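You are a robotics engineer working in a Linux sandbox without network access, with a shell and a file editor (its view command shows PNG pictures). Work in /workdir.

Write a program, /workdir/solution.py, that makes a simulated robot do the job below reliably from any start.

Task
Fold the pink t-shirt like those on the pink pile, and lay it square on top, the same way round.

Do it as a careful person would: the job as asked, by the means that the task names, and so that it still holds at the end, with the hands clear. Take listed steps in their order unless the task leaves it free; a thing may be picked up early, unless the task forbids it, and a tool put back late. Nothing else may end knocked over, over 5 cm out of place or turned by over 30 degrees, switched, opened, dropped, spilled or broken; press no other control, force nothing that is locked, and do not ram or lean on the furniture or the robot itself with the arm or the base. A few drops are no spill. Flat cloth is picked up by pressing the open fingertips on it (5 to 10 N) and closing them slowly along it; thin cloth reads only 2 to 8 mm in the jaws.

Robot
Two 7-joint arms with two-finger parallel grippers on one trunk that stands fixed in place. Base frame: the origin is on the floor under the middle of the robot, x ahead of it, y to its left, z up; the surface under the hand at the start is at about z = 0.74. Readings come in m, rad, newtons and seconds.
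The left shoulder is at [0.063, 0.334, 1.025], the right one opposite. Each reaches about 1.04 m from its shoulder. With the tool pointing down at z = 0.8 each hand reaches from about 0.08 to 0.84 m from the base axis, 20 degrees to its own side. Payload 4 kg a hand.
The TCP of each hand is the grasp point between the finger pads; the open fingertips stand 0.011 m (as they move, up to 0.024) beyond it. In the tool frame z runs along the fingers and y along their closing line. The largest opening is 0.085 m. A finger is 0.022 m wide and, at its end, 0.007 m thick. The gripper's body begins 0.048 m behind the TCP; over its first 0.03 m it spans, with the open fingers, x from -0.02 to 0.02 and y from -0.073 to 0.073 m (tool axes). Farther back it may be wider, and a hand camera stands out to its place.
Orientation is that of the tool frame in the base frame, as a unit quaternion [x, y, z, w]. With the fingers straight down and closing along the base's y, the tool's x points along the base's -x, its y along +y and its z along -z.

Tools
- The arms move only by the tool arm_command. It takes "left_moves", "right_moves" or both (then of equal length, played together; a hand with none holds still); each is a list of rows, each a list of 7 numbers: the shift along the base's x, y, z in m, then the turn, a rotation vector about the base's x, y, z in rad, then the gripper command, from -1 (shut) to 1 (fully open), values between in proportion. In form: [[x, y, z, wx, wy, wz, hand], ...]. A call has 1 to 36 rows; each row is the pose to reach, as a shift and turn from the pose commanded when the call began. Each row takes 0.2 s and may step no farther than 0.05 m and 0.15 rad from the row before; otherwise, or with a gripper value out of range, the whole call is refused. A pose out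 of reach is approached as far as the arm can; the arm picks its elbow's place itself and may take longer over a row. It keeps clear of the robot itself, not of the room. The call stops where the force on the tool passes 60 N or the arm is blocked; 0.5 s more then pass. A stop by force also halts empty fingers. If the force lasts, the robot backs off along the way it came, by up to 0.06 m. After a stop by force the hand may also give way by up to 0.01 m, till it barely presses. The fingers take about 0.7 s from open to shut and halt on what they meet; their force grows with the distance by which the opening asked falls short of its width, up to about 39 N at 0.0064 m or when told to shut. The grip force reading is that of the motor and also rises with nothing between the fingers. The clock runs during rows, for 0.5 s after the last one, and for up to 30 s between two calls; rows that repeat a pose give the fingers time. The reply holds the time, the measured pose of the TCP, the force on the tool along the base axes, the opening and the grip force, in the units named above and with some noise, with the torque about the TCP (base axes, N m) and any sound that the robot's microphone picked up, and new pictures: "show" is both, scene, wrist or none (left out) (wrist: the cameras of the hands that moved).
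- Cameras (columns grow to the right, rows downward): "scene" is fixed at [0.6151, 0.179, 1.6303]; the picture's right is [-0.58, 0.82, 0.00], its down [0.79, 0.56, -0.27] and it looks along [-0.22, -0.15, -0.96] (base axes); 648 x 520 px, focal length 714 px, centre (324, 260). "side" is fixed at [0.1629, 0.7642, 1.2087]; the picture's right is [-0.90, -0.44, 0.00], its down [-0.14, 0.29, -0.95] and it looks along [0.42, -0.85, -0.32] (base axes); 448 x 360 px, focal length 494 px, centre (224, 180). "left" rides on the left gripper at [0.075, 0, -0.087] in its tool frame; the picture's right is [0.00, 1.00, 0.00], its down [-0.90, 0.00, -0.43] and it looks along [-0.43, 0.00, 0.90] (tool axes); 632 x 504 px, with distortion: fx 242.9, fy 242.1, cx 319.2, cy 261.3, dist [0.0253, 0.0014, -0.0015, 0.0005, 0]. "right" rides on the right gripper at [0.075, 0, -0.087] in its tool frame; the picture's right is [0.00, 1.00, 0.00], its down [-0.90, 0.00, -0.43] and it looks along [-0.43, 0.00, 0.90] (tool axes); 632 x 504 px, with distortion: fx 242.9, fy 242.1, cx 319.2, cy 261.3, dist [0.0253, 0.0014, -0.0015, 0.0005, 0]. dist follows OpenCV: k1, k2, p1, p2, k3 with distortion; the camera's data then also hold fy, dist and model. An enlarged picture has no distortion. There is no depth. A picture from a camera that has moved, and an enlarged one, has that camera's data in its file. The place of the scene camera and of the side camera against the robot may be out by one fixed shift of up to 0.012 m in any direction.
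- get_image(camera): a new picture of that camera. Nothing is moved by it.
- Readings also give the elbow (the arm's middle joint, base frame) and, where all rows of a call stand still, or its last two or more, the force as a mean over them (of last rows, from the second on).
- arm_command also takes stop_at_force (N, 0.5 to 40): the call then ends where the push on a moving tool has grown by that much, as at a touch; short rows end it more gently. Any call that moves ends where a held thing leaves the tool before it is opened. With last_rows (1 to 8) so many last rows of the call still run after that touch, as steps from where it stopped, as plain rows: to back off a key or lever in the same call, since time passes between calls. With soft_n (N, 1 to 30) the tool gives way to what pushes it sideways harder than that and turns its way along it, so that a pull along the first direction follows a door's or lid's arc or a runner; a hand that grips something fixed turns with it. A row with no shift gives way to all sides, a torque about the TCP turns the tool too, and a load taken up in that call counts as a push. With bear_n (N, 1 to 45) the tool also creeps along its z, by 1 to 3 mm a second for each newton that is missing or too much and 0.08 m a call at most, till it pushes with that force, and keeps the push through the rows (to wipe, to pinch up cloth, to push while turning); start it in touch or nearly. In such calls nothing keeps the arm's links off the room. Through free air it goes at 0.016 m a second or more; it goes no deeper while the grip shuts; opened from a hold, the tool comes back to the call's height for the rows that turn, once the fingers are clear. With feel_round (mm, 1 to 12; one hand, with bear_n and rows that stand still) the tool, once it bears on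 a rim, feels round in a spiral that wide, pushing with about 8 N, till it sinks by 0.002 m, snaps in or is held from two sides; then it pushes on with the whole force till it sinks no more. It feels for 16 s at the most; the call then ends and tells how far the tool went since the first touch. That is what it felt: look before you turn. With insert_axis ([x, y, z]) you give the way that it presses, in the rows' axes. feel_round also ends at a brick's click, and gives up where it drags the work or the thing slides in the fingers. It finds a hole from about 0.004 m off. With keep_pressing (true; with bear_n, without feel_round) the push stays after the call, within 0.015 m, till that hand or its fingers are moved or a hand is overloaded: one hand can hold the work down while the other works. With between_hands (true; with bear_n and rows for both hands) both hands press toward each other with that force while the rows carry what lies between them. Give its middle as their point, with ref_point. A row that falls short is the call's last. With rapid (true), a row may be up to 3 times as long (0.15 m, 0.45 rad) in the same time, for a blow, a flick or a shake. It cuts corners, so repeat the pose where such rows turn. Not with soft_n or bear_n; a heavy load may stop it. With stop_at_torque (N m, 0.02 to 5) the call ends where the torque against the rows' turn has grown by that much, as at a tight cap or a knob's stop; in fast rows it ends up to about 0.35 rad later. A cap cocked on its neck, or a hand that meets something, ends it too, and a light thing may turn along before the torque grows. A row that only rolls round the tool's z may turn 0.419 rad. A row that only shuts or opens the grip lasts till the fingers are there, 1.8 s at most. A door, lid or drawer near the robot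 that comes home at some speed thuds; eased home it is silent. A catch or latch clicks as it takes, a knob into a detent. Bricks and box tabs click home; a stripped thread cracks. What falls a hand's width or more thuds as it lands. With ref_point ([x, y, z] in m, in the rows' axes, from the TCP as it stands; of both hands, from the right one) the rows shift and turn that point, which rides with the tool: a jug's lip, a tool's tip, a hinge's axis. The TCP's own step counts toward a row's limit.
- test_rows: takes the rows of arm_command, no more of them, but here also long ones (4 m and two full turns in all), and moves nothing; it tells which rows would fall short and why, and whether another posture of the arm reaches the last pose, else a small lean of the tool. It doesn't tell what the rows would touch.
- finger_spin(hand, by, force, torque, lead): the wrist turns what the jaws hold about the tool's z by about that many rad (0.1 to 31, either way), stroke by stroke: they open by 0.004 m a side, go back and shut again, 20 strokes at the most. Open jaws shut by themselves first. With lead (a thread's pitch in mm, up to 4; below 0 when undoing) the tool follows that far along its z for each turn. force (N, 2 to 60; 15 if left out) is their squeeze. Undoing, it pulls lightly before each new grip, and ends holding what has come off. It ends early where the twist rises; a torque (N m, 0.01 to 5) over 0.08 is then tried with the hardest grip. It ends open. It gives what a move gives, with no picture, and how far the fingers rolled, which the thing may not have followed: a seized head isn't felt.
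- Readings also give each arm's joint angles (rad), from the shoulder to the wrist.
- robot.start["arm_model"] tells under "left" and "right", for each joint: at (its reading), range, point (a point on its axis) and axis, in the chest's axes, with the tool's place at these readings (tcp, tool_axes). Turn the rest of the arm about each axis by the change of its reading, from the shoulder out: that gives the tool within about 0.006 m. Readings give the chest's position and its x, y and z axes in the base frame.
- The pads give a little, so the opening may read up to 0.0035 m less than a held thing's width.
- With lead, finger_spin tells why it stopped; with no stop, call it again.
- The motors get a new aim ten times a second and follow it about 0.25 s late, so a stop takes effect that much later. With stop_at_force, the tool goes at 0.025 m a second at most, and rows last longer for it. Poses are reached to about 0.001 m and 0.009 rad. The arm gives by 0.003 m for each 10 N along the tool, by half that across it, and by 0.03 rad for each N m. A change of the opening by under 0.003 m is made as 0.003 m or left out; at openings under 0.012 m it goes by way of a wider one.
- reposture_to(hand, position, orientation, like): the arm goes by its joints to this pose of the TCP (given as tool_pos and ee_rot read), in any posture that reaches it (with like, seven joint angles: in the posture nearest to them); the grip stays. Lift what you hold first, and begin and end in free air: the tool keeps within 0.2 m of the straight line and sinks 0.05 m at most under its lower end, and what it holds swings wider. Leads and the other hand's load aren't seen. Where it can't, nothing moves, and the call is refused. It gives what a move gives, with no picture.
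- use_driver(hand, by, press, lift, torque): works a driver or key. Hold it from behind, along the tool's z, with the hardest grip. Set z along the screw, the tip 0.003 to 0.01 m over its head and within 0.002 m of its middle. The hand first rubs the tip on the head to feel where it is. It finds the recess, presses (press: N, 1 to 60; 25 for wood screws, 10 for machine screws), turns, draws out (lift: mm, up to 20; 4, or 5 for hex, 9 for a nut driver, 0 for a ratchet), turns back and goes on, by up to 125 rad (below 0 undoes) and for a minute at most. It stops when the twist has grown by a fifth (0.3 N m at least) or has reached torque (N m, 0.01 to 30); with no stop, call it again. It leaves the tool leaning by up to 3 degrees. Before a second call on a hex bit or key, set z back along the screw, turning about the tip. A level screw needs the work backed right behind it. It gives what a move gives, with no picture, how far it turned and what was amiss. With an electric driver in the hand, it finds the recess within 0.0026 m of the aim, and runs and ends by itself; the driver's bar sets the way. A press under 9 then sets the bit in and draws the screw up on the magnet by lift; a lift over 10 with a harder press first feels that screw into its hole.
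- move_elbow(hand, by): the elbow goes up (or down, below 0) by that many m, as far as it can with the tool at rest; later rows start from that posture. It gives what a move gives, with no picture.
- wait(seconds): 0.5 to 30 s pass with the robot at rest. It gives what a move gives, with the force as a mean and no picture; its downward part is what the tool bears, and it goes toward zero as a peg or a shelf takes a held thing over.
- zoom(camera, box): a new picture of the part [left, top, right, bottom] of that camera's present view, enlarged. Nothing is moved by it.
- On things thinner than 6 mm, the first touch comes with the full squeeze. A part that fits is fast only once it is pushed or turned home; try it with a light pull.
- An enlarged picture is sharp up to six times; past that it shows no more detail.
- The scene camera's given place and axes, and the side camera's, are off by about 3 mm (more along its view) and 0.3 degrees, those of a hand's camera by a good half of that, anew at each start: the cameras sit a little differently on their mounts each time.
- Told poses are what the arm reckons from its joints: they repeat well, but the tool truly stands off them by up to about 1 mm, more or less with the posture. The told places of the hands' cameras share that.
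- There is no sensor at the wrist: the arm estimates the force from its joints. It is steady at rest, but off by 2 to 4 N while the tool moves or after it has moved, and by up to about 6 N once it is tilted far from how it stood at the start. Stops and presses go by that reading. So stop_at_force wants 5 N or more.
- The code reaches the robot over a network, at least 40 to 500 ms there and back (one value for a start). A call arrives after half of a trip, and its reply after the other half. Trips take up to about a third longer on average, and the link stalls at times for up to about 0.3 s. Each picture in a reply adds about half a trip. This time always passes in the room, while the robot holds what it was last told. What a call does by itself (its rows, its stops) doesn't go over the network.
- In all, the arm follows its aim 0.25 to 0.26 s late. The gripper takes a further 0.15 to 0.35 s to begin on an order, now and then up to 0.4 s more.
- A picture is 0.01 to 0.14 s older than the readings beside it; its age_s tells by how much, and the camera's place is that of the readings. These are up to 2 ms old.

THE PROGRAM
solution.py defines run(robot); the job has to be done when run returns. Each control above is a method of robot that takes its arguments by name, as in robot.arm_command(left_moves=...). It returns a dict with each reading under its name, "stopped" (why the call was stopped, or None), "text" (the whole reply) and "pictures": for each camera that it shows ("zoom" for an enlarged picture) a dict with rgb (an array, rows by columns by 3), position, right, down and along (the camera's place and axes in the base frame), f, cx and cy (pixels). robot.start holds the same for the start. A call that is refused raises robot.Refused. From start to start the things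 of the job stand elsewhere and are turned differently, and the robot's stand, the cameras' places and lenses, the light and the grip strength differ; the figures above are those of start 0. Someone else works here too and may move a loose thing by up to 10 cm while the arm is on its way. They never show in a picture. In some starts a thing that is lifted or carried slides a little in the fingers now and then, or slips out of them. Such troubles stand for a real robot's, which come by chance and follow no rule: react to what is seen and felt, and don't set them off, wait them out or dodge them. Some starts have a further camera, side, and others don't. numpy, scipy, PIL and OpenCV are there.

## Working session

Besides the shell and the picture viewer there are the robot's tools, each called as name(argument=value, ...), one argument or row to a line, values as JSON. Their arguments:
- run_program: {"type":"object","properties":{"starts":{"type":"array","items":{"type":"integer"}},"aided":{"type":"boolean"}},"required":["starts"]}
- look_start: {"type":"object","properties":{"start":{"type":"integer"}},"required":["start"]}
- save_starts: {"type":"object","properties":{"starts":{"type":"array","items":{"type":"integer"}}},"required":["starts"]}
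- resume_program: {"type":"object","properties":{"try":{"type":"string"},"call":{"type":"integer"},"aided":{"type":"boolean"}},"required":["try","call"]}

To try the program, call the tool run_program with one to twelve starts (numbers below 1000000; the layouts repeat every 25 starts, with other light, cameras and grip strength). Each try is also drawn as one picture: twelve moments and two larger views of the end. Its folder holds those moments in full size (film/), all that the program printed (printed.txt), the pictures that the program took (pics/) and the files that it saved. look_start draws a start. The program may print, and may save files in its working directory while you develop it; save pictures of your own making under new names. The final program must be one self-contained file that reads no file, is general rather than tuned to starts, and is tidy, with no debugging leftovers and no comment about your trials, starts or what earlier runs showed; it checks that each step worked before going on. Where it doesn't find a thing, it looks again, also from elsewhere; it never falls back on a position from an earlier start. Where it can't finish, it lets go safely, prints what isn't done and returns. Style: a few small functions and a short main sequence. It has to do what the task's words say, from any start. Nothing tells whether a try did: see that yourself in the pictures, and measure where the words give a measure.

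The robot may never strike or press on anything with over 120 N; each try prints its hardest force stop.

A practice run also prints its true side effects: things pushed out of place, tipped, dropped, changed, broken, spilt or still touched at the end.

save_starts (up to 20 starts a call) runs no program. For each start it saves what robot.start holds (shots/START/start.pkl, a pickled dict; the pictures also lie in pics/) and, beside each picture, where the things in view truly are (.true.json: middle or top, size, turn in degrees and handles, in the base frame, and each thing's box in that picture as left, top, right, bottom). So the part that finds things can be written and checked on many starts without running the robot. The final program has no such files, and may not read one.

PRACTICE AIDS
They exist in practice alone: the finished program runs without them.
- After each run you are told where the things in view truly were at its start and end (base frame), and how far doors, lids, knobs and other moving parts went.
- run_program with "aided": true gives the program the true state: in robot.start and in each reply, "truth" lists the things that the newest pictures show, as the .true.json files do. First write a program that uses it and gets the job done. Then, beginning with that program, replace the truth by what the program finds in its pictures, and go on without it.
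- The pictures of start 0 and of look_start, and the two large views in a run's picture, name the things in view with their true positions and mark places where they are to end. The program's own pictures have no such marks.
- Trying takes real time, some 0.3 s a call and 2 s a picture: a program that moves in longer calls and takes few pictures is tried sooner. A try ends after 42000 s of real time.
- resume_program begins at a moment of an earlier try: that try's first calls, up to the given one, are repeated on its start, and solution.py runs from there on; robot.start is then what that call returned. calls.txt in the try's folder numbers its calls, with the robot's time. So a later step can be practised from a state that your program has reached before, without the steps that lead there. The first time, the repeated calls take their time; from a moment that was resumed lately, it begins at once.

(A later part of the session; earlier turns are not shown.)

```bash
cd /workdir; sed -n 1,470p solution.py
```

```text
"""Shake out the pink t-shirt, fold it like those on the pile and lay it on top."""
import contextlib

import cv2
import numpy as np
from scipy import ndimage, optimize
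from scipy.spatial.transform import Rotation

HANDS = ('left', 'right')
EITHER_WAY = (HANDS, HANDS[::-1])
OTHER = {'left': 'right', 'right': 'left'}
SIDE = {'left': 1.0, 'right': -1.0}
SHOULDER = {h: np.array([0.063, 0.334 * SIDE[h], 1.025]) for h in HANDS}
UPPER_ARM, FOREARM, WRIST_TO_TCP = 0.421, 0.315, 0.31
OPEN, PINCH = 0.085, 0.04
TABLE = 0.74
UP = np.array([0.0, 0.0, 1.0])

# The top view's grid in the base frame.
CELL, ORIGIN, GRID = 0.002, np.array([0.1, -1.1]), (520, 1050)

# Half of the t-shirt's outline: across from its middle, and up from its collar.
PATTERN = np.array([(0, -0.019), (0.03, -0.014), (0.0575, 0), (0.067, -0.01), (0.15, -0.047), (0.21, -0.088),
                    (0.269, -0.136), (0.209, -0.2245), (0.168, -0.205), (0.165, -0.475), (0, -0.475)])
FOLDED = np.array([0.205, 0.232])


class Setback(Exception):
    """A step did not work out; the job goes on from a fresh look."""


def unit(v):
    return np.asarray(v, float) / (np.linalg.norm(v) + 1e-12)


def heading(a):
    return np.array([np.cos(a), np.sin(a)])


def angle(v):
    return np.arctan2(v[1], v[0])


def wrap(a, period=2 * np.pi):
    return (a + period / 2) % period - period / 2


def placed(frame, points):
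    """Points given across and along a frame (x, y, heading), in the base frame."""
    along = heading(frame[2])
    return frame[:2] + np.asarray(points, float) @ np.array([[along[1], -along[0]], along])


def within(frame, points):
    along = heading(frame[2])
    return (np.asarray(points, float) - frame[:2]) @ np.array([[along[1], -along[0]], along]).T


def direction(frame, way):
    return unit(placed(frame, way) - frame[:2])


def turned(vector, by):
    return np.linalg.norm(vector) * heading(angle(vector) + by)


def least(plans):
    """Of plans that begin with their cost, the cheapest."""
    return min(plans, key=lambda plan: plan[0])


def both_halves(half):
    return np.vstack([half[::-1] * [-1, 1], half])


def spaced(corners, step):
    """Points along a chain of straight lines, and the normals to their left."""
    points, normals = [], []
    for a, b in zip(corners[:-1], corners[1:]):
        count = int(round(np.linalg.norm(b - a) / step))
        points += [a + (b - a) * (k + 0.5) / count for k in range(count)]
        normals += [heading(angle(b - a) + np.pi / 2)] * count
    return np.array(points), np.array(normals)


def rectangle(size):
    return np.array([(-1, 1), (1, 1), (1, -1), (-1, -1), (-1, 1)]) * size / 2


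# ---------------------------------------------------------------- seeing

def to_cell(points):
    return (np.asarray(points) - ORIGIN) / CELL


def cells_of(mask):
    return np.argwhere(mask) * CELL + ORIGIN


def lookup(field, points):
    return ndimage.map_coordinates(field, np.moveaxis(to_cell(points), -1, 0), order=1, mode='nearest')


def polygon(corners):
    mask = np.zeros(GRID, np.uint8)
    return cv2.fillPoly(mask, [np.round(to_cell(corners)[:, ::-1] * 8).astype(np.int32)], 1, shift=3) > 0


def footprint(frame, margin=0.0):
    """The cells that a folded t-shirt covers, with a margin around them."""
    return polygon(placed(frame, rectangle(FOLDED + 2 * margin)))


def depth_in(mask):
    """Distance to the mask's edge, positive inside."""
    inside, outside = (cv2.distanceTransform(m.astype(np.uint8), cv2.DIST_L2, 5) for m in (mask, ~mask))
    return np.where(mask, inside - 0.5, 0.5 - outside).clip(-500, 500) * CELL


def largest(mask):
    labels, count = ndimage.label(mask)
    return labels == 1 + np.argmax(np.bincount(labels.ravel())[1:]) if count else mask


def contour(mask):
    chains, _ = cv2.findContours(mask.astype(np.uint8), cv2.RETR_EXTERNAL, cv2.CHAIN_APPROX_NONE)
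    return max(chains, key=len)[:, 0, ::-1] * CELL + ORIGIN


def area(mask):
    return mask.sum() * CELL ** 2


def from_above(picture, z):
    """A hand camera's picture laid on the plane at height z, and how well it shows each cell."""
    axes = np.array([picture['right'], picture['down'], picture['along']], np.float32)
    cells = np.moveaxis(np.indices(GRID), 0, -1) * CELL + ORIGIN
    rays = (np.dstack([cells, np.full(GRID, z)]) - picture['position']).astype(np.float32)
    x, y, depth = np.moveaxis(rays @ axes.T, -1, 0)
    x, y = (np.clip(v / np.maximum(depth, 1e-3), -3, 3) for v in (x, y))
    k1, k2, p1, p2, k3 = picture.get('dist', np.zeros(5))
    r2 = x * x + y * y
    radial = 1 + r2 * (k1 + r2 * (k2 + r2 * k3))
    column = picture['cx'] + picture['f'] * (x * radial + 2 * p1 * x * y + p2 * (r2 + 2 * x * x))
    row = picture['cy'] + picture.get('fy', picture['f']) * (y * radial + p1 * (r2 + 2 * y * y) + 2 * p2 * x * y)
    clear_of_fingers = y < 0.13
    seen = (depth > 0.05) & (column > 2) & (column < picture['rgb'].shape[1] - 3) & (row > 2) & clear_of_fingers
    rgb = cv2.remap(picture['rgb'].astype(np.float32), column.astype(np.float32), row.astype(np.float32),
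                    cv2.INTER_LINEAR)
    return cv2.GaussianBlur(rgb, (0, 0), 0.7), seen * np.abs(rays[..., 2]) / np.linalg.norm(rays, axis=2)


def pinkness(rgb):
    return (rgb[..., 0] + rgb[..., 2] - 2 * rgb[..., 1]) / (rgb.sum(axis=-1) + 30)


def hidden_by(pile, eye, z):
    """The cells at height z that the pile (x, y, heading, top) covers for an eye."""
    base = placed(pile, rectangle(FOLDED + 0.04))
    top = eye[:2] + (base - eye[:2]) * (eye[2] - z) / (eye[2] - pile[3])
    return polygon(cv2.convexHull(np.vstack([base, top]).astype(np.float32))[:, 0])


class View:
    """Where pink cloth lies, pieced together from pictures."""

    def __init__(self, pictures, z=TABLE + 0.005, pile=None):
        best, self.pink = np.zeros(GRID), np.zeros(GRID, bool)
        for picture in pictures:
            rgb, quality = from_above(picture, z)
            if pile is not None:
                quality[hidden_by(pile, picture['position'], z)] = 0
            self.pink = np.where(quality > best, pinkness(rgb) > 0.115, self.pink)
            best = np.maximum(best, quality)
        self.seen = best > 0
        self.cloth = ndimage.binary_opening(ndimage.binary_fill_holes(self.pink))
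        self.printed = self.cloth & ~self.pink


def find_table(pictures):
    """The convex patch of table colour around the pink things."""
    found = np.zeros(GRID, bool)
    for picture in pictures:
        rgb, quality = from_above(picture, TABLE)
        away = -depth_in(ndimage.binary_opening((pinkness(rgb) > 0.115) & (quality > 0), iterations=4))
        around = (away > 0.02) & (away < 0.05) & (quality > 0)
        if around.any():
            ratio = rgb / np.median(rgb[around], axis=0)
            smooth = ndimage.gaussian_gradient_magnitude(np.log(rgb.sum(axis=2) + 10), 2) < 0.02
            alike = (ratio.min(axis=2) > 0.6) & (np.ptp(ratio, axis=2) < 0.16) & smooth & (quality > 0)
            labels, _ = ndimage.label(ndimage.binary_opening(alike, iterations=3))
            votes = np.bincount(labels[around], minlength=2)[1:]
            found |= ndimage.binary_dilation(labels == 1 + np.argmax(votes), iterations=3)
    if not found.any():
        raise Setback('the table is not in sight')
    return polygon(cv2.convexHull(cells_of(found).astype(np.float32))[:, 0])


def misfit(depth, points, normals):
    """How far each point of an outline lies from a cloth's edge that faces the same way."""
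    return np.max([np.abs(lookup(depth, points + normals * by) + by) for by in (-0.008, 0.008)], axis=0)


def outline_cost(depth, frames, points, normals, tolerance):
    """For each frame, the mean misfit of an outline that is laid in it."""
    frames = np.atleast_2d(frames)
    turns = np.array([[np.sin(frames[:, 2]), -np.cos(frames[:, 2])], heading(frames[:, 2])])
    spots, faces = (np.einsum('pi,ijf->fpj', v, turns) for v in (points, normals))
    return np.minimum(misfit(depth, spots + frames[:, None, :2], faces), tolerance).mean(axis=1)


def fit_outline(mask, corners, tolerance=0.015, near=None):
    """The frame that lays an outline best on the mask's edge, anywhere or near a given frame, and its mean misfit."""
    depth, (points, normals) = depth_in(mask), spaced(corners, 0.008)
    guesses = [near]
    if near is None:
        edge = np.vstack([chain[::4, 0, ::-1] for chain in cv2.findContours(
            mask.astype(np.uint8), cv2.RETR_EXTERNAL, cv2.CHAIN_APPROX_NONE)[0]]) * CELL + ORIGIN
        facing = angle([-lookup(slope, edge) for slope in np.gradient(ndimage.gaussian_filter(depth, 4))])
        frames = np.array([(*(spot - placed(np.array([0, 0, turn]), point)), turn)
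                           for spot, face in zip(edge, facing) for point, normal in zip(points[::7], normals[::7])
                           for turn in face - angle(normal) + np.pi / 2 + np.array([-0.1, 0.1])])
        guesses = frames[np.argsort(outline_cost(depth, frames, points[::3], normals[::3], tolerance))[:16]]
    steps = np.vstack([np.zeros(3), np.diag([0.008, 0.008, 0.04])])
    best = min((optimize.minimize(lambda frame: outline_cost(depth, frame, points, normals, tolerance)[0], guess,
                                  method='Nelder-Mead', options={'initial_simplex': guess + steps, 'xatol': 3e-4})
                for guess in guesses), key=lambda fit: fit.fun)
    return np.array([*best.x[:2], wrap(best.x[2])]), best.fun


def box_around(mask, way=0.0):
    """The frame and size of the least rectangle around a mask, headed as nearly as can be along a direction."""
    middle, size, turn = cv2.minAreaRect(cells_of(mask).astype(np.float32))
    quarters = np.round(wrap(way - np.radians(turn + 90)) / (np.pi / 2))
    return (np.array([*middle, wrap(np.radians(turn + 90) + quarters * np.pi / 2)]),
            np.array(size[::-1] if quarters % 2 else size) + CELL)


def find_folded(view):
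    """The frame of a folded t-shirt, headed for its collar: the print lies away from that."""
    if area(view.cloth) > 0.03:
        frame, error = fit_outline(view.cloth, rectangle(np.full(2, FOLDED.mean())), 0.02)
        core = (depth_in(view.cloth) > 0.07) & footprint(frame, -0.04)
        mask = view.cloth & (depth_in(core) > -0.078)
        if error < 0.014 and area(view.printed & mask) > 4e-4:
            return box_around(mask, angle(box_around(mask)[0][:2] - cells_of(view.printed & mask).mean(axis=0)))[0]
    raise Setback('the pile is not in sight')


def height_of_print(pictures, frame):
    """The height at which two pictures agree on the print inside a frame."""
    patch = footprint(frame, -0.025)
    low, high = TABLE, TABLE + 0.1
    for _ in range(2):
        heights = np.linspace(low, high, 9)
        scores = [np.corrcoef([pinkness(from_above(p, z)[0][patch]) for p in pictures])[0, 1] for z in heights]
        z = heights[np.argmax(scores)]
        low, high = z - 0.01, z + 0.01
    return z


def end_toward(mask, spot):
    """The point of a heap that is nearest to a spot beyond it, and the heading in which it sticks out."""
    cells = cells_of(mask)
    tip = cells[np.argmin(np.linalg.norm(cells - spot, axis=1))]
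    return tip, angle(tip - cells[np.linalg.norm(cells - tip, axis=1) < 0.04].mean(axis=0))


def sleeve_like(mask):
    """The end of a heap that stands out most between notches, as a sleeve does, and its heading."""
    beyond = -depth_in(depth_in(mask) > min(0.035, 0.8 * depth_in(mask).max())) - 0.035
    notches = (depth_in(depth_in(mask) > -0.04) > 0.042) & ~mask
    labels, count = ndimage.label(mask & (beyond > 0.004))
    found = [(0, *end_toward(mask, SHOULDER['left'][:2]))]
    for part in (labels == label for label in range(1, count + 1)):
        if area(part) > 1e-4:
            cells, out = cells_of(part), beyond[part]
            tip, root = cells[out > out.max() - 0.006].mean(axis=0), cells[out < out.min() + 0.004].mean(axis=0)
            root = root if np.linalg.norm(tip - root) > 0.005 else cells_of(mask).mean(axis=0)
            found.append((area(part) * (area(notches & (depth_in(part) > -0.03)) + 2e-5), tip, angle(tip - root)))
    return max(found, key=lambda end: end[0])[1:]


def farthest(mask, near, way, radius):
    """The point of the mask's edge, within a radius of a place, that lies farthest along a direction."""
    edge = contour(mask)
    edge = edge[np.linalg.norm(edge - near, axis=1) < radius]
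    if not len(edge):
        raise Setback('a corner of the t-shirt is not where it belongs')
    return edge[np.argmax(edge @ way)]


def edge_near(mask, point, way):
    """Where the mask's edge crosses the line through a point, going along a direction."""
    steps = np.arange(-0.05, 0.05, 0.001)
    inside = lookup(mask.astype(float), point + steps[:, None] * way) > 0.5
    if not inside.any():
        raise Setback('an edge of the t-shirt is not where it belongs')
    return point + steps[inside].max() * way


def shows_front(view, frame):
    return area(view.printed & polygon(placed(frame, rectangle(np.array([0.18, 0.18])) + (0, -0.16)))) > 2e-4


def matches(mask, frame, corners):
    """The share of a stretch of the outline that lies on the mask's edge."""
    points, normals = spaced(corners, 0.004)
    return np.mean(misfit(depth_in(mask), placed(frame, points), placed(frame, normals) - frame[:2]) < 0.015)


def fit_print(printed, motif, way):
    """The frame, headed about that way, in which the points of a motif cover a print best."""
    middle, soft = cells_of(printed).mean(axis=0), ndimage.gaussian_filter(printed.astype(float), 1.5)
    frames = [np.array([*placed(np.array([*middle, turn]), -motif.mean(axis=0)), turn])
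              for turn in way + np.arange(-0.6, 0.6, 0.01)]
    return max(frames, key=lambda frame: lookup(soft, placed(frame, motif)).mean())


def bulge(edge):
    """The point of an outline that sticks out farthest from the left or right side, and by how much."""
    beside = np.abs(edge[:, 1]) < 0.1
    sides = [np.median(edge[beside & (edge[:, 0] * side > 0), 0]) for side in (-1, 1)]
    beyond = np.maximum(sides[0] - edge[:, 0], edge[:, 0] - sides[1])
    widest = edge[np.argmax(beyond)]
    return np.median(edge[np.abs(edge[:, 0] - widest[0]) < 0.004], axis=0), beyond.max()

# ---------------------------------------------------------------- moving
# A pose is x, y, z of the shut fingertips, the heading of the hand's camera, the lean of the fingers toward
# x and y, and the opening.

TIP = 0.0245    # from the TCP to the shut fingertips
CHEST = 0.132   # the least x at which a wrist clears the trunk
WRIST, ELBOW = 8, 13    # their places among the balls of an arm's shape
ELBOW_UP = [-0.68, 0.4, 0.0, 1.25, 0.0, 1.5, 0.0]


def leaning(by):
    """The rotation that swings fingers from straight down toward a level direction, by its length."""
    return Rotation.from_rotvec(np.asarray(by) @ [[0, -1, 0], [1, 0, 0]])


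def rotation(pose):
    return leaning(pose[..., 4:6]) * Rotation.from_rotvec(pose[..., 3:4] * UP) * Rotation.from_quat([1, 0, 0, 0])


def poses_of(tip, turns, near_yaw, opening):
    """The poses that have these rotations, with their headings as near as can be to a given one."""
    z = np.atleast_2d(turns.apply(UP))
    lean = (heading(angle(z.T)) * np.arccos(np.clip(-z[:, 2], -1, 1))).T
    yaw = near_yaw + wrap(angle((leaning(-lean) * turns).apply([1, 0, 0]).T) - near_yaw)
    return np.c_[np.tile(tip, (len(z), 1)), yaw, lean, np.full(len(z), opening)]


def tcp(pose):
    return pose[:3] - TIP * rotation(pose).apply(UP)


def shifted(pose, by=(0, 0, 0), opening=None):
    return np.array([*(pose[:3] + by), *pose[3:6], pose[6] if opening is None else opening])


def raised(poses, by):
    return {hand: shifted(pose, by * UP) for hand, pose in poses.items()}


def azimuth(hand, point):
    return angle(np.asarray(point[:2]) - SHOULDER[hand][:2])


def distance(hand, point):
    return np.linalg.norm(np.asarray(point)[..., :2] - SHOULDER[hand][:2], axis=-1)


def arm_shape(hand, poses):
    """For each pose, the reach that is left (below zero if out of reach) and balls that enclose the arm, elbow up."""
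    poses = np.atleast_2d(poses)
    x, y, z = np.moveaxis(rotation(poses).as_matrix(), 2, 0)
    tip, shoulder = poses[:, :3], SHOULDER[hand]
    wrist = tip - (TIP + WRIST_TO_TCP) * z
    span = np.linalg.norm(wrist - shoulder, axis=1)
    rise = np.arcsin((wrist - shoulder)[:, 2] / span) + np.arccos(
        np.clip((UPPER_ARM ** 2 + span ** 2 - FOREARM ** 2) / (2 * UPPER_ARM * span), -1, 1))
    elbow = shoulder + UPPER_ARM * np.c_[(heading(angle((wrist - shoulder).T)) * np.cos(rise)).T, np.sin(rise)]
    bend = np.arccos(np.clip(np.sum((wrist - elbow) * z, axis=1) / FOREARM, -1, 1))
    balls = [(tip - 0.03 * z, 0.02 + poses[:, 6] / 2), (tip - 0.11 * z + 0.075 * x, 0.035),
             (tip - 0.2 * z + 0.05 * x, 0.045)]
    balls += [(tip - 0.09 * z + side * y, 0.035) for side in (-0.035, 0.035)]
    balls += [(tip - back * z, 0.05) for back in (0.15, 0.21, 0.27)]
    balls += [(p, 0.052) for p in (*np.linspace(wrist, elbow, 6), *np.linspace(elbow, shoulder, 6)[1:4])]
    balls += [(np.broadcast_to(shoulder, tip.shape), 0.09)]
    slack = np.min([0.72 - span, span - 0.25, (1.95 - bend) * 0.3, (1.42 - rise) * 0.2, wrist[:, 0] - CHEST], axis=0)
    return slack, np.stack([np.c_[middle, np.broadcast_to(radius, len(poses))] for middle, radius in balls], axis=1)


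def gaps_between(left, right):
    """The clearance of each shape of one arm from each shape of the other."""
    left, right = left[:, None, :, None], right[None, :, None, :]
    return np.min(np.linalg.norm(left[..., :3] - right[..., :3], axis=-1) - left[..., 3] - right[..., 3], axis=(2, 3))


def cheapest(options):
    """Of the (cost, pose) options of each hand, the best that are in reach and keep the arms apart, and their cost."""
    short = {}
    for hand, listed in options.items():
        costs, poses = map(np.array, zip(*listed))
        slack, balls = arm_shape(hand, poses)
        costs = costs + 200 * np.maximum(0, 0.008 - slack)
        best = np.argsort(costs)[:80]
        short[hand] = costs[best], poses[best], balls[best]
    if len(short) == 1:
        return {hand: short[hand][1][0]}, short[hand][0][0]
    left, right = short['left'], short['right']
    total = left[0][:, None] + right[0] + 60 * np.maximum(0, 0.035 - gaps_between(left[2], right[2]))
    i, j = np.unravel_index(np.argmin(total), total.shape)
    return {'left': left[1][i], 'right': right[1][j]}, total[i, j]


def choose(options):
    return cheapest(options)[0]


def pinch_options(hand, point, closing, z=TABLE, opening=PINCH, then=0.0, askew=1.0):
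    """Poses with both fingertips on the surface, leaving the wrist room for a turn; askew or leaning ones cost."""
    options = []
    for turn in np.arange(-1.5, 1.51, 0.15):
        for flip in (0, np.pi, -np.pi):
            roll = wrap(closing + np.pi / 2 + turn - azimuth(hand, point), np.pi) + flip
            yaw, most = azimuth(hand, point) + roll, max(abs(roll), abs(roll + then))
            for lean in np.arange(-0.4, 0.95, 0.1) if most < 2.45 else ():
                back = 0.011 * np.cos(lean) * np.clip(lean / 0.3, -1, 1)
                pose = [*(point + back * heading(yaw)), z + 0.011 * abs(np.sin(lean)), yaw, *(lean * heading(yaw))]
                options.append((askew * abs(turn) + 0.6 * abs(lean) + 0.1 * most, np.array([*pose, opening])))
    return options


def hold_options(hand, point, yaw, lean=(0, 0), opening=0.0):
    """Poses with the fingertips at a point; departing from the lean that is asked for costs."""
    out = heading(azimuth(hand, point))
    yaw = azimuth(hand, point) + np.clip(yaw - azimuth(hand, point), -2.5, 2.5)
    return [(np.hypot(more, aside), np.array([*point, yaw, *(lean + more * out - aside * np.array([0, SIDE[hand]])),
                                              opening]))
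            for more in np.arange(-0.6, 1.7, 0.1) for aside in (-0.6, -0.3, 0, 0.2, 0.4)]


def push_options(hand, point, way, easy):
    """Poses with the open fingertips side by side at a point, to push along a direction; other leans cost."""
    yaw = azimuth(hand, point) + wrap(angle(-way) - azimuth(hand, point))
    options = []
    for lean in np.arange(-0.6, 1, 0.05):
        shut = np.add(point, [*(0.013 * np.sin(lean) * way), 0.011 * abs(np.sin(lean)) - 0.013 * np.cos(lean)])
        options.append((abs(lean - easy), np.array([*shut, yaw, *(lean * way), OPEN])))
    return options


def untwisted(grips, points, turn, along, pitch, toe):
    """Poses that carry two grips on an edge to these points, and their cost.

    For reach, both hands rather pitch farther about the edge than twist the cloth in its plane.
    """
    twists, plans = np.arange(-1.2, 1.21, 0.1), []
    for more in np.arange(-pitch, 1.25 - pitch, 0.1):
        options = {}
        for hand, grip in grips.items():
            sideways = leaning((twists[:, None] + toe * SIDE[hand]) * (along[1], -along[0]))
            turns = leaning((pitch + more) * along) * sideways * Rotation.from_rotvec(turn * UP) * rotation(grip)
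            poses = poses_of(points[hand], turns, grip[3] + turn, 0)
            overwound = np.maximum(0, np.abs(poses[:, 3] - azimuth(hand, points[hand])) - 2.5)
            options[hand] = list(zip(2 * np.abs(twists) + 3 * overwound, poses))
        poses, cost = cheapest(options)
```

```bash
cd /workdir/dev; for i in $(seq 1 55); do if pgrep -f spr.py >/dev/null; then sleep 10; else break; fi; done; wc -l sall.txt; cat trl.py; cat fin5.py
```

```text
295 sall.txt
from fin import *
import pickle
R=pickle.load(open(sys.argv[1],'rb')); ims=[]
for r in R[int(sys.argv[2]):int(sys.argv[3])]:
    p=loadpic(r['files'][0]); rgb,q=S.from_above(p,0.745); rgb[q<=0]*=0.5
    strip=S.largest(S.View([p],pile=r['pile']).cloth); tip,out=S.end_toward(strip,np.array([.6,-.1])-10*S.heading(S.TRAIL))
    im=rgb[...,::-1].astype(np.uint8).copy(); g=tip-0.02*S.heading(out)
    for s in (-1,1): cv2.circle(im,tuple(np.round(S.to_cell(g+s*0.02*S.heading(out))[::-1]).astype(int).tolist()),2,(0,255,0),-1)
    im=im[150:340,480:790][::-1,::-1].copy()
    cv2.putText(im,f"{r['run'][-3:]}/{r['n']} {tip[1]:.2f}",(3,14),0,0.5,(0,255,255),1); ims.append(im)
cv2.imwrite('/workdir/tmp/a.png',tile(ims,6))
"""fin5.py RUN start: all two-hand looks."""
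from fin import *
d=f'/workdir/runs/{sys.argv[1]}_start{sys.argv[2]}'
fs=sorted(f for f in glob.glob(d+'/pics/*.png') if 'left' in f or 'right' in f)
n=[int(f.split('/')[-1].split('_')[0]) for f in fs]
ims=[]
for i,f in enumerate(fs):
    if 'right' in f and n[i]>8 and 'left' in fs[i-1] and n[i]-n[i-1]<=2:
        best=np.zeros(S.GRID); out=np.zeros(S.GRID+(3,),np.float32)
        for p in map(loadpic,fs[i-1:i+1]):
            rgb,q=S.from_above(p,0.75); out[q>best]=rgb[q>best]; best=np.maximum(best,q)
        im=cv2.resize(out[::-1,::-1][40:480,240:720][...,::-1].astype(np.uint8),None,fx=.62,fy=.62,interpolation=cv2.INTER_AREA)
        cv2.putText(im,f'{n[i]}',(3,14),0,0.5,(0,255,255),1); ims.append(im)
cv2.imwrite(sys.argv[3],tile(ims,6))
```

```bash
cd /workdir/dev; cat sall.txt | sed 's/_start/ /; s/err 0\./e/; s/cover 0\./c/' | cut -c1-80
```

```text
021 0 65 e0092 c64 0 [-0.067  0.018] [0.55 0.24 0.91]
021 0 92 e0041 c69 0 [0.018 0.018] [ 0.63 -0.05 -0.78]
021 1 38 e0047 c63 0 [0.013 0.016] [0.63 0.18 0.67]
021 1 89 e0092 c77 0 [ 0.016 -0.063] [ 0.68 -0.13 -0.66]
021 1 114 e0084 c68 1 [-0.024  0.012] [0.65 0.18 0.6 ]
021 1 138 e0095 c42 0 [-0.213  0.018] [0.39 0.29 1.36]
021 1 161 e0096 c51 0 [-0.17   0.017] [0.41 0.2  1.28]
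021 1 183 e0053 c66 0 [0.017 0.018] [ 0.63 -0.11 -0.72]
021 11 36 e0034 c66 0 [0.017 0.017] [0.64 0.39 0.77]
021 11 277 e0057 c58 0 [0.023 0.021] [0.61 0.29 0.42]
021 11 424 e0089 c52 1 [-0.039  0.017] [ 0.59  0.17 -0.42]
021 11 446 e0048 c63 0 [0.018 0.012] [ 0.6   0.08 -0.77]
021 12 37 e0045 c59 0 [0.016 0.017] [0.63 0.42 0.76]
021 12 184 e0097 c60 0 [ 0.016 -0.202] [ 0.34  0.02 -1.78]
021 12 207 e0053 c66 0 [0.017 0.005] [ 0.59  0.09 -0.86]
021 13 36 e0046 c62 0 [0.016 0.014] [0.63 0.32 0.74]
021 13 158 e0089 c36 0 [-0.034  0.015] [ 0.5  -0.05 -2.53]
021 13 187 e0097 c47 0 [ 0.017 -0.051] [0.6  0.19 0.32]
021 13 209 e0101 c46 0 [-0.222  0.017] [0.37 0.35 1.49]
021 13 232 e0095 c44 0 [-0.123  0.017] [0.45 0.26 0.94]
021 13 257 e0087 c42 0 [-0.011  0.02 ] [0.53 0.2  0.4 ]
021 13 280 e0098 c40 0 [ 0.015 -0.216] [ 0.35 -0.07 -1.41]
021 13 301 e0081 c64 1 [ 0.016 -0.141] [ 0.4  -0.08 -1.61]
021 13 324 e0099 c55 0 [ 0.016 -0.174] [ 0.41 -0.08 -1.45]
021 13 344 e0055 c58 1 [0.02  0.002] [ 0.58 -0.03 -0.91]
021 13 366 e0097 c41 1 [-0.08   0.015] [ 0.58  0.11 -0.27]
021 13 386 e0102 c34 0 [-0.036  0.018] [0.47 0.18 0.16]
021 13 422 e0098 c42 1 [-0.187  0.019] [0.42 0.32 1.23]
021 13 443 e0092 c41 1 [-0.19   0.016] [0.39 0.37 1.19]
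021 13 464 e0044 c65 0 [0.016 0.018] [0.64 0.31 0.8 ]
021 14 43 e0064 c56 0 [0.017 0.02 ] [ 0.59  0.12 -0.5 ]
021 14 122 e0043 c68 0 [0.017 0.017] [ 0.63  0.05 -0.8 ]
021 14 250 e0094 c41 1 [ 0.014 -0.186] [ 0.3   0.08 -2.06]
021 14 273 e0092 c50 1 [0.006 0.016] [0.52 0.24 0.2 ]
021 14 296 e0071 c48 1 [ 0.017 -0.116] [ 0.44 -0.02 -1.24]
021 14 318 e0089 c46 1 [-0.03  -0.002] [0.55 0.36 0.64]
021 14 340 e0042 c62 1 [0.018 0.016] [ 0.62  0.06 -0.78]
021 14 361 e0095 c59 0 [-0.009  0.018] [0.61 0.37 0.91]
021 14 383 e0041 c70 1 [0.017 0.011] [ 0.63  0.06 -0.84]
021 14 405 e0091 c77 1 [-0.065  0.016] [0.43 0.37 2.12]
021 14 426 e0048 c66 1 [0.016 0.013] [0.63 0.38 0.8 ]
021 14 447 e0057 c68 0 [0.001 0.018] [0.61 0.39 0.67]
021 14 484 e0053 c68 0 [-0.006  0.018] [0.62 0.39 0.68]
021 2 38 e0043 c64 0 [0.021 0.018] [0.65 0.21 0.77]
021 2 112 e0058 c65 1 [0.007 0.015] [0.65 0.18 0.63]
021 2 135 e0049 c66 0 [0.01  0.016] [0.64 0.21 0.67]
021 2 265 e0092 c53 1 [-0.164  0.017] [0.45 0.29 1.19]
021 2 286 e0048 c74 0 [0.022 0.024] [ 0.64 -0.1  -0.82]
021 21 35 e0029 c65 0 [0.017 0.017] [ 0.63 -0.04  0.78]
021 21 123 e0098 c26 0 [ 0.016 -0.196] [ 0.56 -0.17 -0.48]
021 21 186 e0101 c36 0 [ 0.016 -0.17 ] [ 0.65 -0.1   0.85]
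021 21 207 e0068 c65 0 [0.007 0.016] [ 0.61 -0.02  0.74]
021 21 278 e0097 c26 0 [ 0.017 -0.185] [ 0.53 -0.18 -0.75]
021 3 35 e0038 c62 0 [0.016 0.017] [0.63 0.19 0.71]
021 3 136 e0070 c52 0 [0.018 0.021] [ 0.58 -0.   -0.54]
021 5 37 e0037 c66 0 [0.017 0.016] [0.66 0.34 0.8 ]
021 5 150 e0095 c46 0 [-0.154  0.015] [0.56 0.42 0.83]
021 5 174 e0090 c72 0 [ 0.017 -0.075] [ 0.68  0.08 -0.6 ]
021 5 195 e0046 c67 0 [0.022 0.017] [0.65 0.34 0.7 ]
021 7 37 e0043 c66 0 [0.02  0.018] [0.64 0.37 0.77]
021 7 166 e0096 c30 0 [-0.212  0.017] [0.33 0.29 1.86]
021 7 189 e0064 c58 1 [0.016 0.016] [0.58 0.31 0.38]
021 7 210 e0058 c70 0 [0.004 0.017] [0.63 0.38 0.69]
021 8 37 e0041 c65 0 [0.017 0.018] [0.7  0.25 0.81]
021 8 183 e0076 c53 0 [-0.101  0.016] [0.57 0.31 1.  ]
021 8 207 e0054 c58 1 [ 0.017 -0.001] [ 0.64 -0.1  -0.87]
021 8 229 e0100 c34 1 [-0.062 -0.002] [ 0.61 -0.06 -0.57]
021 8 250 e0051 c67 1 [0.022 0.018] [ 0.69 -0.09 -0.76]
021 8 272 e0088 c79 1 [ 0.016 -0.052] [ 0.5  -0.08 -2.18]
021 8 294 e0045 c71 1 [0.019 0.018] [0.69 0.22 0.79]
021 8 313 e0049 c72 0 [0.011 0.017] [0.7  0.24 0.76]
022 301 45 e0038 c64 0 [0.016 0.016] [0.63 0.19 0.69]
022 302 37 e0044 c63 0 [0.015 0.014] [0.65 0.21 0.73]
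022 302 188 e0084 c55 1 [-0.145  0.017] [0.46 0.29 1.18]
022 302 211 e0069 c60 0 [ 0.016 -0.066] [ 0.53 -0.16 -1.06]
022 302 246 e0083 c42 0 [0.016 0.018] [0.54 0.05 0.08]
022 302 272 e0093 c41 0 [0.017 0.017] [0.52 0.07 0.01]
022 302 293 e0056 c67 0 [-0.004  0.019] [0.63 0.23 0.69]
022 302 420 e0081 c55 1 [-0.097  0.017] [0.52 0.28 1.05]
022 302 441 e0042 c72 0 [0.018 0.015] [ 0.64 -0.08 -0.78]
022 303 36 e0044 c62 0 [0.018 0.018] [0.61 0.13 0.5 ]
022 303 183 e0077 c52 1 [-0.11   0.015] [0.5  0.26 1.05]
022 303 204 e0053 c66 0 [0.016 0.012] [ 0.6  -0.1  -0.79]
022 308 36 e0044 c62 0 [0.022 0.017] [0.69 0.22 0.73]
022 311 36 e0043 c61 0 [0.015 0.017] [0.63 0.37 0.67]
022 312 37 e0096 c52 0 [0.016 0.017] [ 0.59  0.18 -0.4 ]
022 312 65 e0072 c61 0 [-0.007  0.013] [0.63 0.4  0.66]
022 313 38 e0034 c67 0 [0.017 0.019] [0.64 0.32 0.76]
022 314 39 e0106 c22 0 [ 0.016 -0.244] [0.58 0.34 2.82]
022 314 69 e0060 c57 0 [0.019 0.017] [0.61 0.37 0.78]
022 315 36 e0032 c61 0 [0.017 0.018] [0.65 0.25 0.7 ]
022 317 41 e0035 c62 0 [0.017 0.017] [0.63 0.3  0.68]
022 320 35 e0048 c68 0 [0.024 0.02 ] [0.64 0.37 0.8 ]
022 322 36 e0048 c62 0 [0.012 0.015] [0.63 0.19 0.71]
023 402 37 e0036 c68 0 [0.018 0.016] [0.65 0.21 0.76]
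023 409 36 e0041 c56 0 [0.015 0.017] [0.62 0.18 0.51]
023 410 36 e0036 c63 0 [0.016 0.016] [0.64 0.36 0.73]
023 416 37 e0040 c67 0 [0.019 0.017] [0.64 0.23 0.8 ]
023 416 179 e0080 c54 1 [-0.139  0.016] [0.46 0.3  1.18]
023 416 203 e0053 c68 0 [0.017 0.005] [ 0.61 -0.1  -0.93]
023 416 328 e0094 c51 1 [0.012 0.004] [0.58 0.17 0.52]
023 416 351 e0048 c68 0 [0.018 0.004] [ 0.6  -0.12 -0.91]
023 416 474 e0095 c49 1 [-0.155  0.017] [0.45 0.29 1.1 ]
023 416 495 e0048 c71 0 [0.019 0.012] [ 0.61 -0.12 -0.9 ]
023 419 37 e0046 c62 0 [0.012 0.016] [0.64 0.41 0.71]
023 423 36 e0047 c68 0 [0.022 0.018] [0.7  0.28 0.79]
023 424 36 e0044 c60 0 [0.017 0.016] [0.68 0.2  0.71]
023 427 38 e0053 c62 0 [0.007 0.015] [0.65 0.19 0.67]
023 427 155 e0099 c31 0 [ 0.016 -0.17 ] [ 0.61 -0.01  0.24]
023 427 178 e0056 c54 0 [0.011 0.017] [0.62 0.16 0.53]
023 427 283 e0097 c28 0 [ 0.015 -0.19 ] [ 0.61 -0.01  0.29]
023 427 306 e0064 c56 0 [-0.038  0.018] [0.57 0.26 0.93]
023 427 341 e0060 c54 0 [-0.038  0.019] [0.58 0.26 0.99]
023 427 374 e0058 c54 0 [-0.03   0.018] [0.58 0.25 0.97]
023 434 37 e0039 c63 0 [0.016 0.016] [0.64 0.22 0.67]
023 441 38 e0035 c69 0 [0.018 0.019] [0.65 0.22 0.75]
023 449 35 e0041 c63 0 [0.014 0.017] [0.69 0.19 0.64]
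023 452 36 e0039 c62 0 [0.017 0.014] [0.65 0.2  0.67]
024 13 38 e0053 c59 0 [0.02 0.02] [ 0.61  0.07 -0.68]
024 14 38 e0055 c59 0 [0.02  0.018] [ 0.57  0.1  -0.79]
024 302 38 e0047 c62 0 [0.011 0.015] [0.64 0.19 0.67]
024 314 36 e0045 c67 0 [0.018 0.02 ] [0.63 0.38 0.77]
024 409 36 e0037 c61 0 [0.017 0.017] [0.65 0.22 0.67]
024 410 36 e0039 c62 0 [0.016 0.018] [0.63 0.36 0.71]
024 416 38 e0043 c67 0 [0.017 0.019] [0.64 0.23 0.77]
024 419 38 e0043 c62 0 [0.012 0.015] [0.63 0.41 0.72]
024 424 36 e0052 c61 0 [0.011 0.013] [0.69 0.22 0.76]
024 427 38 e0038 c63 0 [0.016 0.016] [0.65 0.19 0.69]
024 5 38 e0071 c54 0 [-0.011  0.021] [ 0.62  0.14 -0.61]
024 7 37 e0061 c55 0 [ 0.017 -0.004] [ 0.56  0.05 -0.85]
026 500 36 e0045 c66 0 [0.02  0.018] [0.65 0.28 0.78]
026 502 39 e0045 c63 0 [0.015 0.015] [0.64 0.19 0.69]
026 503 36 e0047 c62 0 [0.009 0.014] [0.64 0.19 0.7 ]
026 504 37 e0069 c44 0 [0.021 0.02 ] [ 0.55 -0.26  0.12]
026 504 79 e0066 c50 1 [ 0.02  -0.001] [ 0.57 -0.34 -0.54]
026 504 102 e0093 c28 0 [0.013 0.007] [ 0.54 -0.3  -0.14]
026 504 140 e0060 c64 1 [0.038 0.016] [ 0.62 -0.39 -0.69]
026 504 164 e0068 c66 0 [-0.005  0.017] [ 0.65 -0.08  0.71]
026 504 239 e0097 c27 0 [ 0.018 -0.179] [ 0.58 -0.23 -0.7 ]
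026 504 303 e0099 c58 0 [ 0.017 -0.208] [ 0.38 -0.48 -1.59]
026 504 336 e0055 c64 0 [0.02  0.007] [ 0.61 -0.42 -0.81]
026 504 410 e0097 c25 0 [ 0.017 -0.21 ] [ 0.53 -0.22 -0.81]
026 508 37 e0049 c63 0 [0.014 0.013] [0.69 0.22 0.72]
026 509 38 e0045 c60 0 [0.019 0.02 ] [0.62 0.19 0.51]
026 509 180 e0079 c56 1 [-0.121  0.017] [0.5  0.32 1.11]
026 509 203 e0050 c70 0 [0.018 0.007] [ 0.61 -0.09 -0.86]
026 511 38 e0041 c66 0 [0.018 0.022] [0.64 0.38 0.72]
026 516 38 e0048 c64 0 [0.011 0.012] [0.63 0.23 0.75]
026 518 35 e0042 c66 0 [0.017 0.017] [0.65 0.2  0.79]
026 518 118 e0098 c26 0 [-0.185  0.019] [ 0.56 -0.14 -2.26]
026 518 205 e0089 c39 0 [-0.006  0.045] [0.54 0.1  0.26]
026 518 228 e0093 c47 0 [ 0.015 -0.164] [ 0.39 -0.19 -1.61]
026 518 249 e0099 c41 0 [ 0.016 -0.042] [0.59 0.04 0.13]
026 518 271 e0044 c57 1 [0.017 0.014] [ 0.65 -0.12 -0.73]
026 518 292 e0051 c66 0 [0.013 0.015] [0.65 0.2  0.79]
026 518 365 e0089 c27 0 [-0.189  0.017] [ 0.57 -0.1  -2.32]
026 518 437 e0087 c32 0 [-0.129  0.018] [0.47 0.17 0.75]
026 518 459 e0097 c46 0 [-0.139  0.016] [0.46 0.27 1.29]
026 518 479 e0044 c68 1 [0.012 0.017] [0.64 0.2  0.76]
026 518 499 e0055 c69 0 [0.023 0.02 ] [0.64 0.2  0.72]
026 518 568 e0099 c30 1 [ 0.016 -0.185] [ 0.59 -0.18 -2.81]
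026 520 36 e0055 c61 0 [0.007 0.014] [0.63 0.36 0.7 ]
026 520 192 e0101 c60 1 [-0.197  0.017] [0.3  0.42 2.17]
026 520 214 e0055 c67 0 [0.019 0.014] [ 0.61  0.06 -0.82]
026 521 36 e0044 c53 0 [0.019 0.019] [ 0.61 -0.07  0.62]
026 521 126 e0097 c27 0 [-0.198  0.016] [ 0.47 -0.18 -2.71]
026 523 36 e0050 c60 0 [0.015 0.014] [0.69 0.28 0.72]
027 501 39 e0039 c64 0 [0.018 0.017] [0.63 0.21 0.81]
027 506 35 e0045 c68 0 [0.019 0.021] [0.64 0.19 0.76]
027 510 36 e0048 c62 0 [0.012 0.017] [0.62 0.33 0.59]
027 510 127 e0052 c62 0 [0.019 0.022] [0.63 0.32 0.62]
027 510 278 e0092 c59 1 [-0.147  0.015] [0.46 0.41 1.19]
027 510 298 e0046 c66 0 [0.017 0.015] [ 0.61  0.01 -0.87]
027 510 437 e0094 c55 1 [-0.029  0.002] [0.56 0.34 0.73]
027 510 459 e0050 c68 0 [0.019 0.011] [ 0.61  0.01 -0.87]
027 510 601 e0096 c51 0 [0.005 0.021] [0.57 0.27 0.45]
027 510 623 e0053 c61 0 [ 0.016 -0.018] [ 0.56  0.   -0.91]
027 515 36 e0045 c62 0 [0.013 0.012] [0.65 0.26 0.74]
027 517 37 e0037 c68 0 [0.018 0.019] [0.65 0.32 0.74]
027 517 168 e0065 c62 1 [0.025 0.02 ] [ 0.6   0.03 -0.65]
027 517 190 e0068 c65 0 [0.016 0.014] [0.62 0.31 0.8 ]
027 522 36 e0043 c63 0 [0.018 0.017] [0.63 0.19 0.77]
027 524 37 e0045 c64 0 [0.021 0.019] [0.7  0.22 0.77]
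027 528 36 e0049 c61 0 [0.015 0.016] [0.63 0.2  0.76]
027 529 37 e0041 c58 0 [0.018 0.017] [ 0.62 -0.15  0.56]
027 529 139 e0099 c25 0 [-0.215  0.017] [ 0.47 -0.2  -2.81]
027 543 36 e0043 c68 0 [0.02  0.018] [0.65 0.19 0.78]
027 543 118 e0097 c25 0 [-0.199  0.017] [ 0.51 -0.13 -2.46]
027 543 196 e0096 c60 1 [-0.136  0.016] [0.48 0.27 1.17]
027 543 218 e0047 c66 0 [0.017 0.012] [ 0.62 -0.11 -0.84]
027 543 290 e0096 c26 0 [-0.179  0.016] [ 0.53 -0.13 -2.33]
027 546 36 e0044 c64 0 [0.016 0.016] [ 0.63 -0.02  0.82]
027 546 132 e0098 c25 0 [ 0.018 -0.184] [ 0.54 -0.19 -0.9 ]
027 568 38 e0040 c64 0 [0.016 0.016] [0.65 0.21 0.8 ]
027 568 124 e0096 c26 0 [ 0.016 -0.186] [ 0.66 -0.11 -0.3 ]
032 505 39 e0097 c49 0 [-0.123  0.015] [0.49 0.4  1.12]
032 505 67 e0097 c48 0 [ 0.015 -0.167] [0.71 0.17 0.41]
032 505 92 e0100 c30 0 [0.017 0.007] [0.53 0.17 0.03]
032 505 118 e0072 c41 0 [-0.157  0.016] [0.45 0.42 1.2 ]
032 505 141 e0050 c64 1 [0.018 0.016] [ 0.61 -0.   -0.87]
032 505 165 e0091 c43 1 [-0.191  0.016] [0.41 0.34 1.29]
032 505 189 e0099 c40 1 [-0.202  0.016] [0.37 0.39 1.28]
032 505 212 e0053 c68 0 [0.014 0.016] [0.62 0.35 0.74]
032 507 41 e0029 c68 0 [0.015 0.017] [0.64 0.38 0.76]
032 512 36 e0051 c64 0 [0.013 0.016] [0.63 0.41 0.75]
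032 513 37 e0036 c64 0 [0.016 0.015] [0.64 0.32 0.75]
032 514 39 e0043 c61 0 [0.015 0.014] [0.63 0.36 0.7 ]
032 519 38 e0036 c64 0 [0.016 0.017] [0.63 0.41 0.71]
032 527 35 e0058 c61 0 [0.01 0.01] [0.65 0.2  0.73]
032 534 39 e0036 c63 0 [0.017 0.02 ] [0.63 0.2  0.61]
032 535 39 e0051 c61 0 [0.017 0.012] [0.63 0.37 0.74]
032 542 39 e0046 c64 0 [0.019 0.018] [0.63 0.32 0.81]
032 554 36 e0052 c53 0 [0.017 0.018] [ 0.6  -0.17  0.54]
032 554 130 e0095 c26 0 [-0.196  0.016] [ 0.46 -0.23 -2.68]
032 593 36 e0040 c69 0 [0.018 0.014] [0.65 0.2  0.77]
032 593 120 e0098 c26 0 [-0.2    0.017] [ 0.48 -0.14 -2.52]
033 600 38 e0041 c71 0 [0.018 0.019] [0.65 0.28 0.77]
033 601 37 e0042 c62 0 [0.016 0.016] [0.63 0.19 0.71]
033 603 36 e0047 c62 0 [0.013 0.015] [0.63 0.19 0.72]
033 606 36 e0038 c62 0 [0.016 0.019] [0.63 0.18 0.69]
033 606 179 e0083 c52 1 [-0.155  0.017] [0.45 0.3  1.05]
033 606 200 e0050 c62 0 [0.017 0.009] [ 0.61 -0.12 -0.85]
033 608 39 e0045 c60 0 [0.015 0.017] [0.69 0.22 0.71]
033 611 37 e0039 c61 0 [0.015 0.016] [0.62 0.38 0.71]
033 615 38 e0038 c64 0 [0.018 0.017] [0.65 0.26 0.73]
033 616 47 e0046 c67 0 [0.018 0.017] [0.64 0.23 0.75]
033 620 37 e0051 c64 0 [0.022 0.022] [0.64 0.36 0.76]
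033 621 39 e0090 c71 0 [-0.049  0.016] [ 0.66 -0.11  0.49]
033 621 65 e0082 c67 1 [0.001 0.016] [ 0.6  -0.03  0.83]
033 621 91 e0093 c66 0 [-0.146  0.018] [ 0.65 -0.43 -1.02]
033 621 114 e0095 c66 0 [ 0.016 -0.174] [0.67 0.03 1.03]
033 621 135 e0047 c65 1 [0.017 0.021] [ 0.63 -0.37 -0.81]
033 621 158 e0071 c68 0 [0.005 0.015] [ 0.61 -0.02  0.78]
033 621 233 e0096 c25 0 [ 0.017 -0.187] [ 0.52 -0.18 -1.1 ]
033 621 305 e0096 c53 1 [-0.163  0.018] [0.43 0.04 1.22]
033 621 326 e0036 c69 0 [0.018 0.017] [ 0.62 -0.33 -0.73]
033 621 398 e0095 c25 0 [ 0.017 -0.183] [ 0.58 -0.19 -0.67]
033 622 40 e0036 c66 0 [0.018 0.017] [0.64 0.2  0.77]
033 622 186 e0074 c56 1 [-0.146  0.017] [0.47 0.27 1.13]
033 622 207 e0053 c53 1 [0.015 0.003] [ 0.58 -0.13 -0.83]
033 622 229 e0055 c62 0 [0.009 0.018] [0.6  0.21 0.8 ]
033 623 36 e0043 c63 0 [0.014 0.014] [0.7  0.27 0.72]
039 701 38 e0056 c61 0 [0.005 0.015] [0.62 0.19 0.65]
039 702 36 e0043 c63 0 [0.013 0.016] [0.64 0.19 0.68]
039 704 36 e0054 c58 0 [0.02 0.02] [ 0.63 -0.13  0.62]
039 704 123 e0096 c25 0 [-0.203  0.017] [ 0.42 -0.2  -2.8 ]
039 704 200 e0089 c52 1 [-0.022  0.007] [ 0.57 -0.1   0.7 ]
039 704 237 e0057 c63 0 [ 0.02  -0.002] [ 0.6  -0.42 -0.83]
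039 704 312 e0100 c25 0 [ 0.017 -0.197] [0.5  0.16 2.34]
039 706 37 e0037 c68 0 [0.017 0.018] [0.64 0.2  0.77]
039 706 173 e0094 c58 1 [-0.134  0.018] [0.46 0.28 1.12]
039 706 195 e0100 c43 0 [0.017 0.006] [ 0.5  -0.   -0.11]
039 706 217 e0060 c57 1 [0.009 0.017] [0.59 0.19 0.71]
039 706 238 e0055 c65 0 [0.005 0.016] [0.62 0.21 0.69]
039 706 361 e0091 c56 1 [-0.146  0.016] [0.45 0.28 1.14]
039 706 384 e0048 c71 0 [0.021 0.019] [ 0.61 -0.13 -0.89]
039 709 36 e0035 c65 0 [0.017 0.018] [0.66 0.24 0.77]
039 710 36 e0037 c67 0 [0.017 0.018] [0.64 0.38 0.76]
039 715 35 e0088 c46 0 [ 0.016 -0.147] [ 0.41 -0.12 -1.35]
039 715 64 e0096 c39 0 [ 0.017 -0.201] [ 0.39 -0.08 -1.32]
039 715 90 e0075 c58 0 [-0.013  0.016] [0.63 0.24 0.55]
039 715 114 e0063 c58 1 [ 0.018 -0.026] [ 0.58 -0.09 -0.8 ]
039 715 138 e0082 c58 0 [-0.018  0.017] [0.59 0.29 0.9 ]
039 715 162 e0097 c45 0 [-0.213  0.016] [0.39 0.34 1.44]
039 715 184 e0084 c60 0 [-0.101  0.019] [0.51 0.34 1.04]
039 715 206 e0092 c54 1 [ 0.018 -0.14 ] [ 0.44 -0.14 -1.16]
039 715 229 e0102 c43 0 [-0.183  0.016] [0.43 0.28 1.3 ]
039 715 252 e0088 c50 0 [ 0.017 -0.161] [ 0.43 -0.14 -1.28]
039 715 287 e0089 c47 0 [-0.147  0.018] [0.47 0.35 1.09]
039 715 310 e0072 c68 1 [0.021 0.015] [ 0.63 -0.08 -0.83]
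039 715 330 e0089 c61 0 [0.016 0.018] [0.64 0.26 0.83]
039 715 351 e0098 c41 0 [-0.23   0.017] [0.4  0.33 1.34]
039 715 372 e0087 c39 0 [-0.08   0.018] [0.53 0.28 0.8 ]
039 715 394 e0093 c53 1 [ 0.017 -0.13 ] [ 0.47 -0.13 -1.17]
039 715 416 e0092 c31 0 [0.014 0.003] [ 0.52  0.04 -0.15]
039 715 438 e0090 c49 0 [-0.237  0.017] [0.38 0.32 1.52]
039 715 464 e0092 c50 0 [ 0.015 -0.186] [ 0.4  -0.11 -1.54]
039 715 485 e0071 c59 1 [0.024 0.002] [ 0.6  -0.05 -0.77]
039 715 517 e0089 c37 0 [ 0.035 -0.034] [ 0.35  0.14 -3.04]
039 715 538 e0101 c44 0 [ 0.016 -0.126] [ 0.45 -0.03 -0.86]
039 715 559 e0091 c42 0 [ 0.016 -0.223] [ 0.36 -0.13 -1.61]
039 715 580 e0102 c43 1 [ 0.013 -0.058] [0.59 0.12 0.27]
039 715 601 e0090 c42 0 [ 0.017 -0.045] [0.57 0.1  0.16]
039 715 623 e0099 c33 0 [-0.012  0.045] [0.49 0.11 0.07]
039 715 644 e0092 c46 0 [0.016 0.018] [ 0.57  0.1  -0.02]
039 715 664 e0096 c46 0 [0.019 0.014] [0.52 0.11 0.14]
039 715 687 e0098 c48 0 [ 0.064 -0.054] [ 0.34  0.18 -3.09]
039 715 708 e0097 c42 0 [ 0.062 -0.032] [ 0.32  0.15 -3.13]
039 718 37 e0048 c70 0 [0.019 0.017] [0.65 0.2  0.79]
039 718 123 e0099 c24 0 [-0.197  0.017] [ 0.54 -0.14 -2.29]
039 719 41 e0046 c70 0 [0.023 0.019] [0.64 0.42 0.78]
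039 721 37 e0040 c74 0 [0.018 0.018] [ 0.63 -0.03  0.78]
039 721 131 e0101 c27 0 [ 0.016 -0.184] [ 0.56 -0.18 -0.81]
039 722 38 e0041 c62 0 [0.016 0.015] [0.63 0.2  0.76]
039 724 36 e0049 c64 0 [0.013 0.014] [0.7  0.22 0.75]
```

```bash
cd /workdir/dev; python3 fin5.py 039 715 /workdir/tmp/b715.png; python3 - <<'E'
import pickle
R=pickle.load(open('sall.pkl','rb'))
print([(i,r['n']) for i,r in enumerate(R) if r['run'].endswith('715')])
E
```

```text
[(258, 35), (259, 64), (260, 90), (261, 114), (262, 138), (263, 162), (264, 184), (265, 206), (266, 229), (267, 252), (268, 287), (269, 310), (270, 330), (271, 351), (272, 372), (273, 394), (274, 416), (275, 438), (276, 464), (277, 485), (278, 517), (279, 538), (280, 559), (281, 580), (282, 601), (283, 623), (284, 644), (285, 664), (286, 687), (287, 708)]
```

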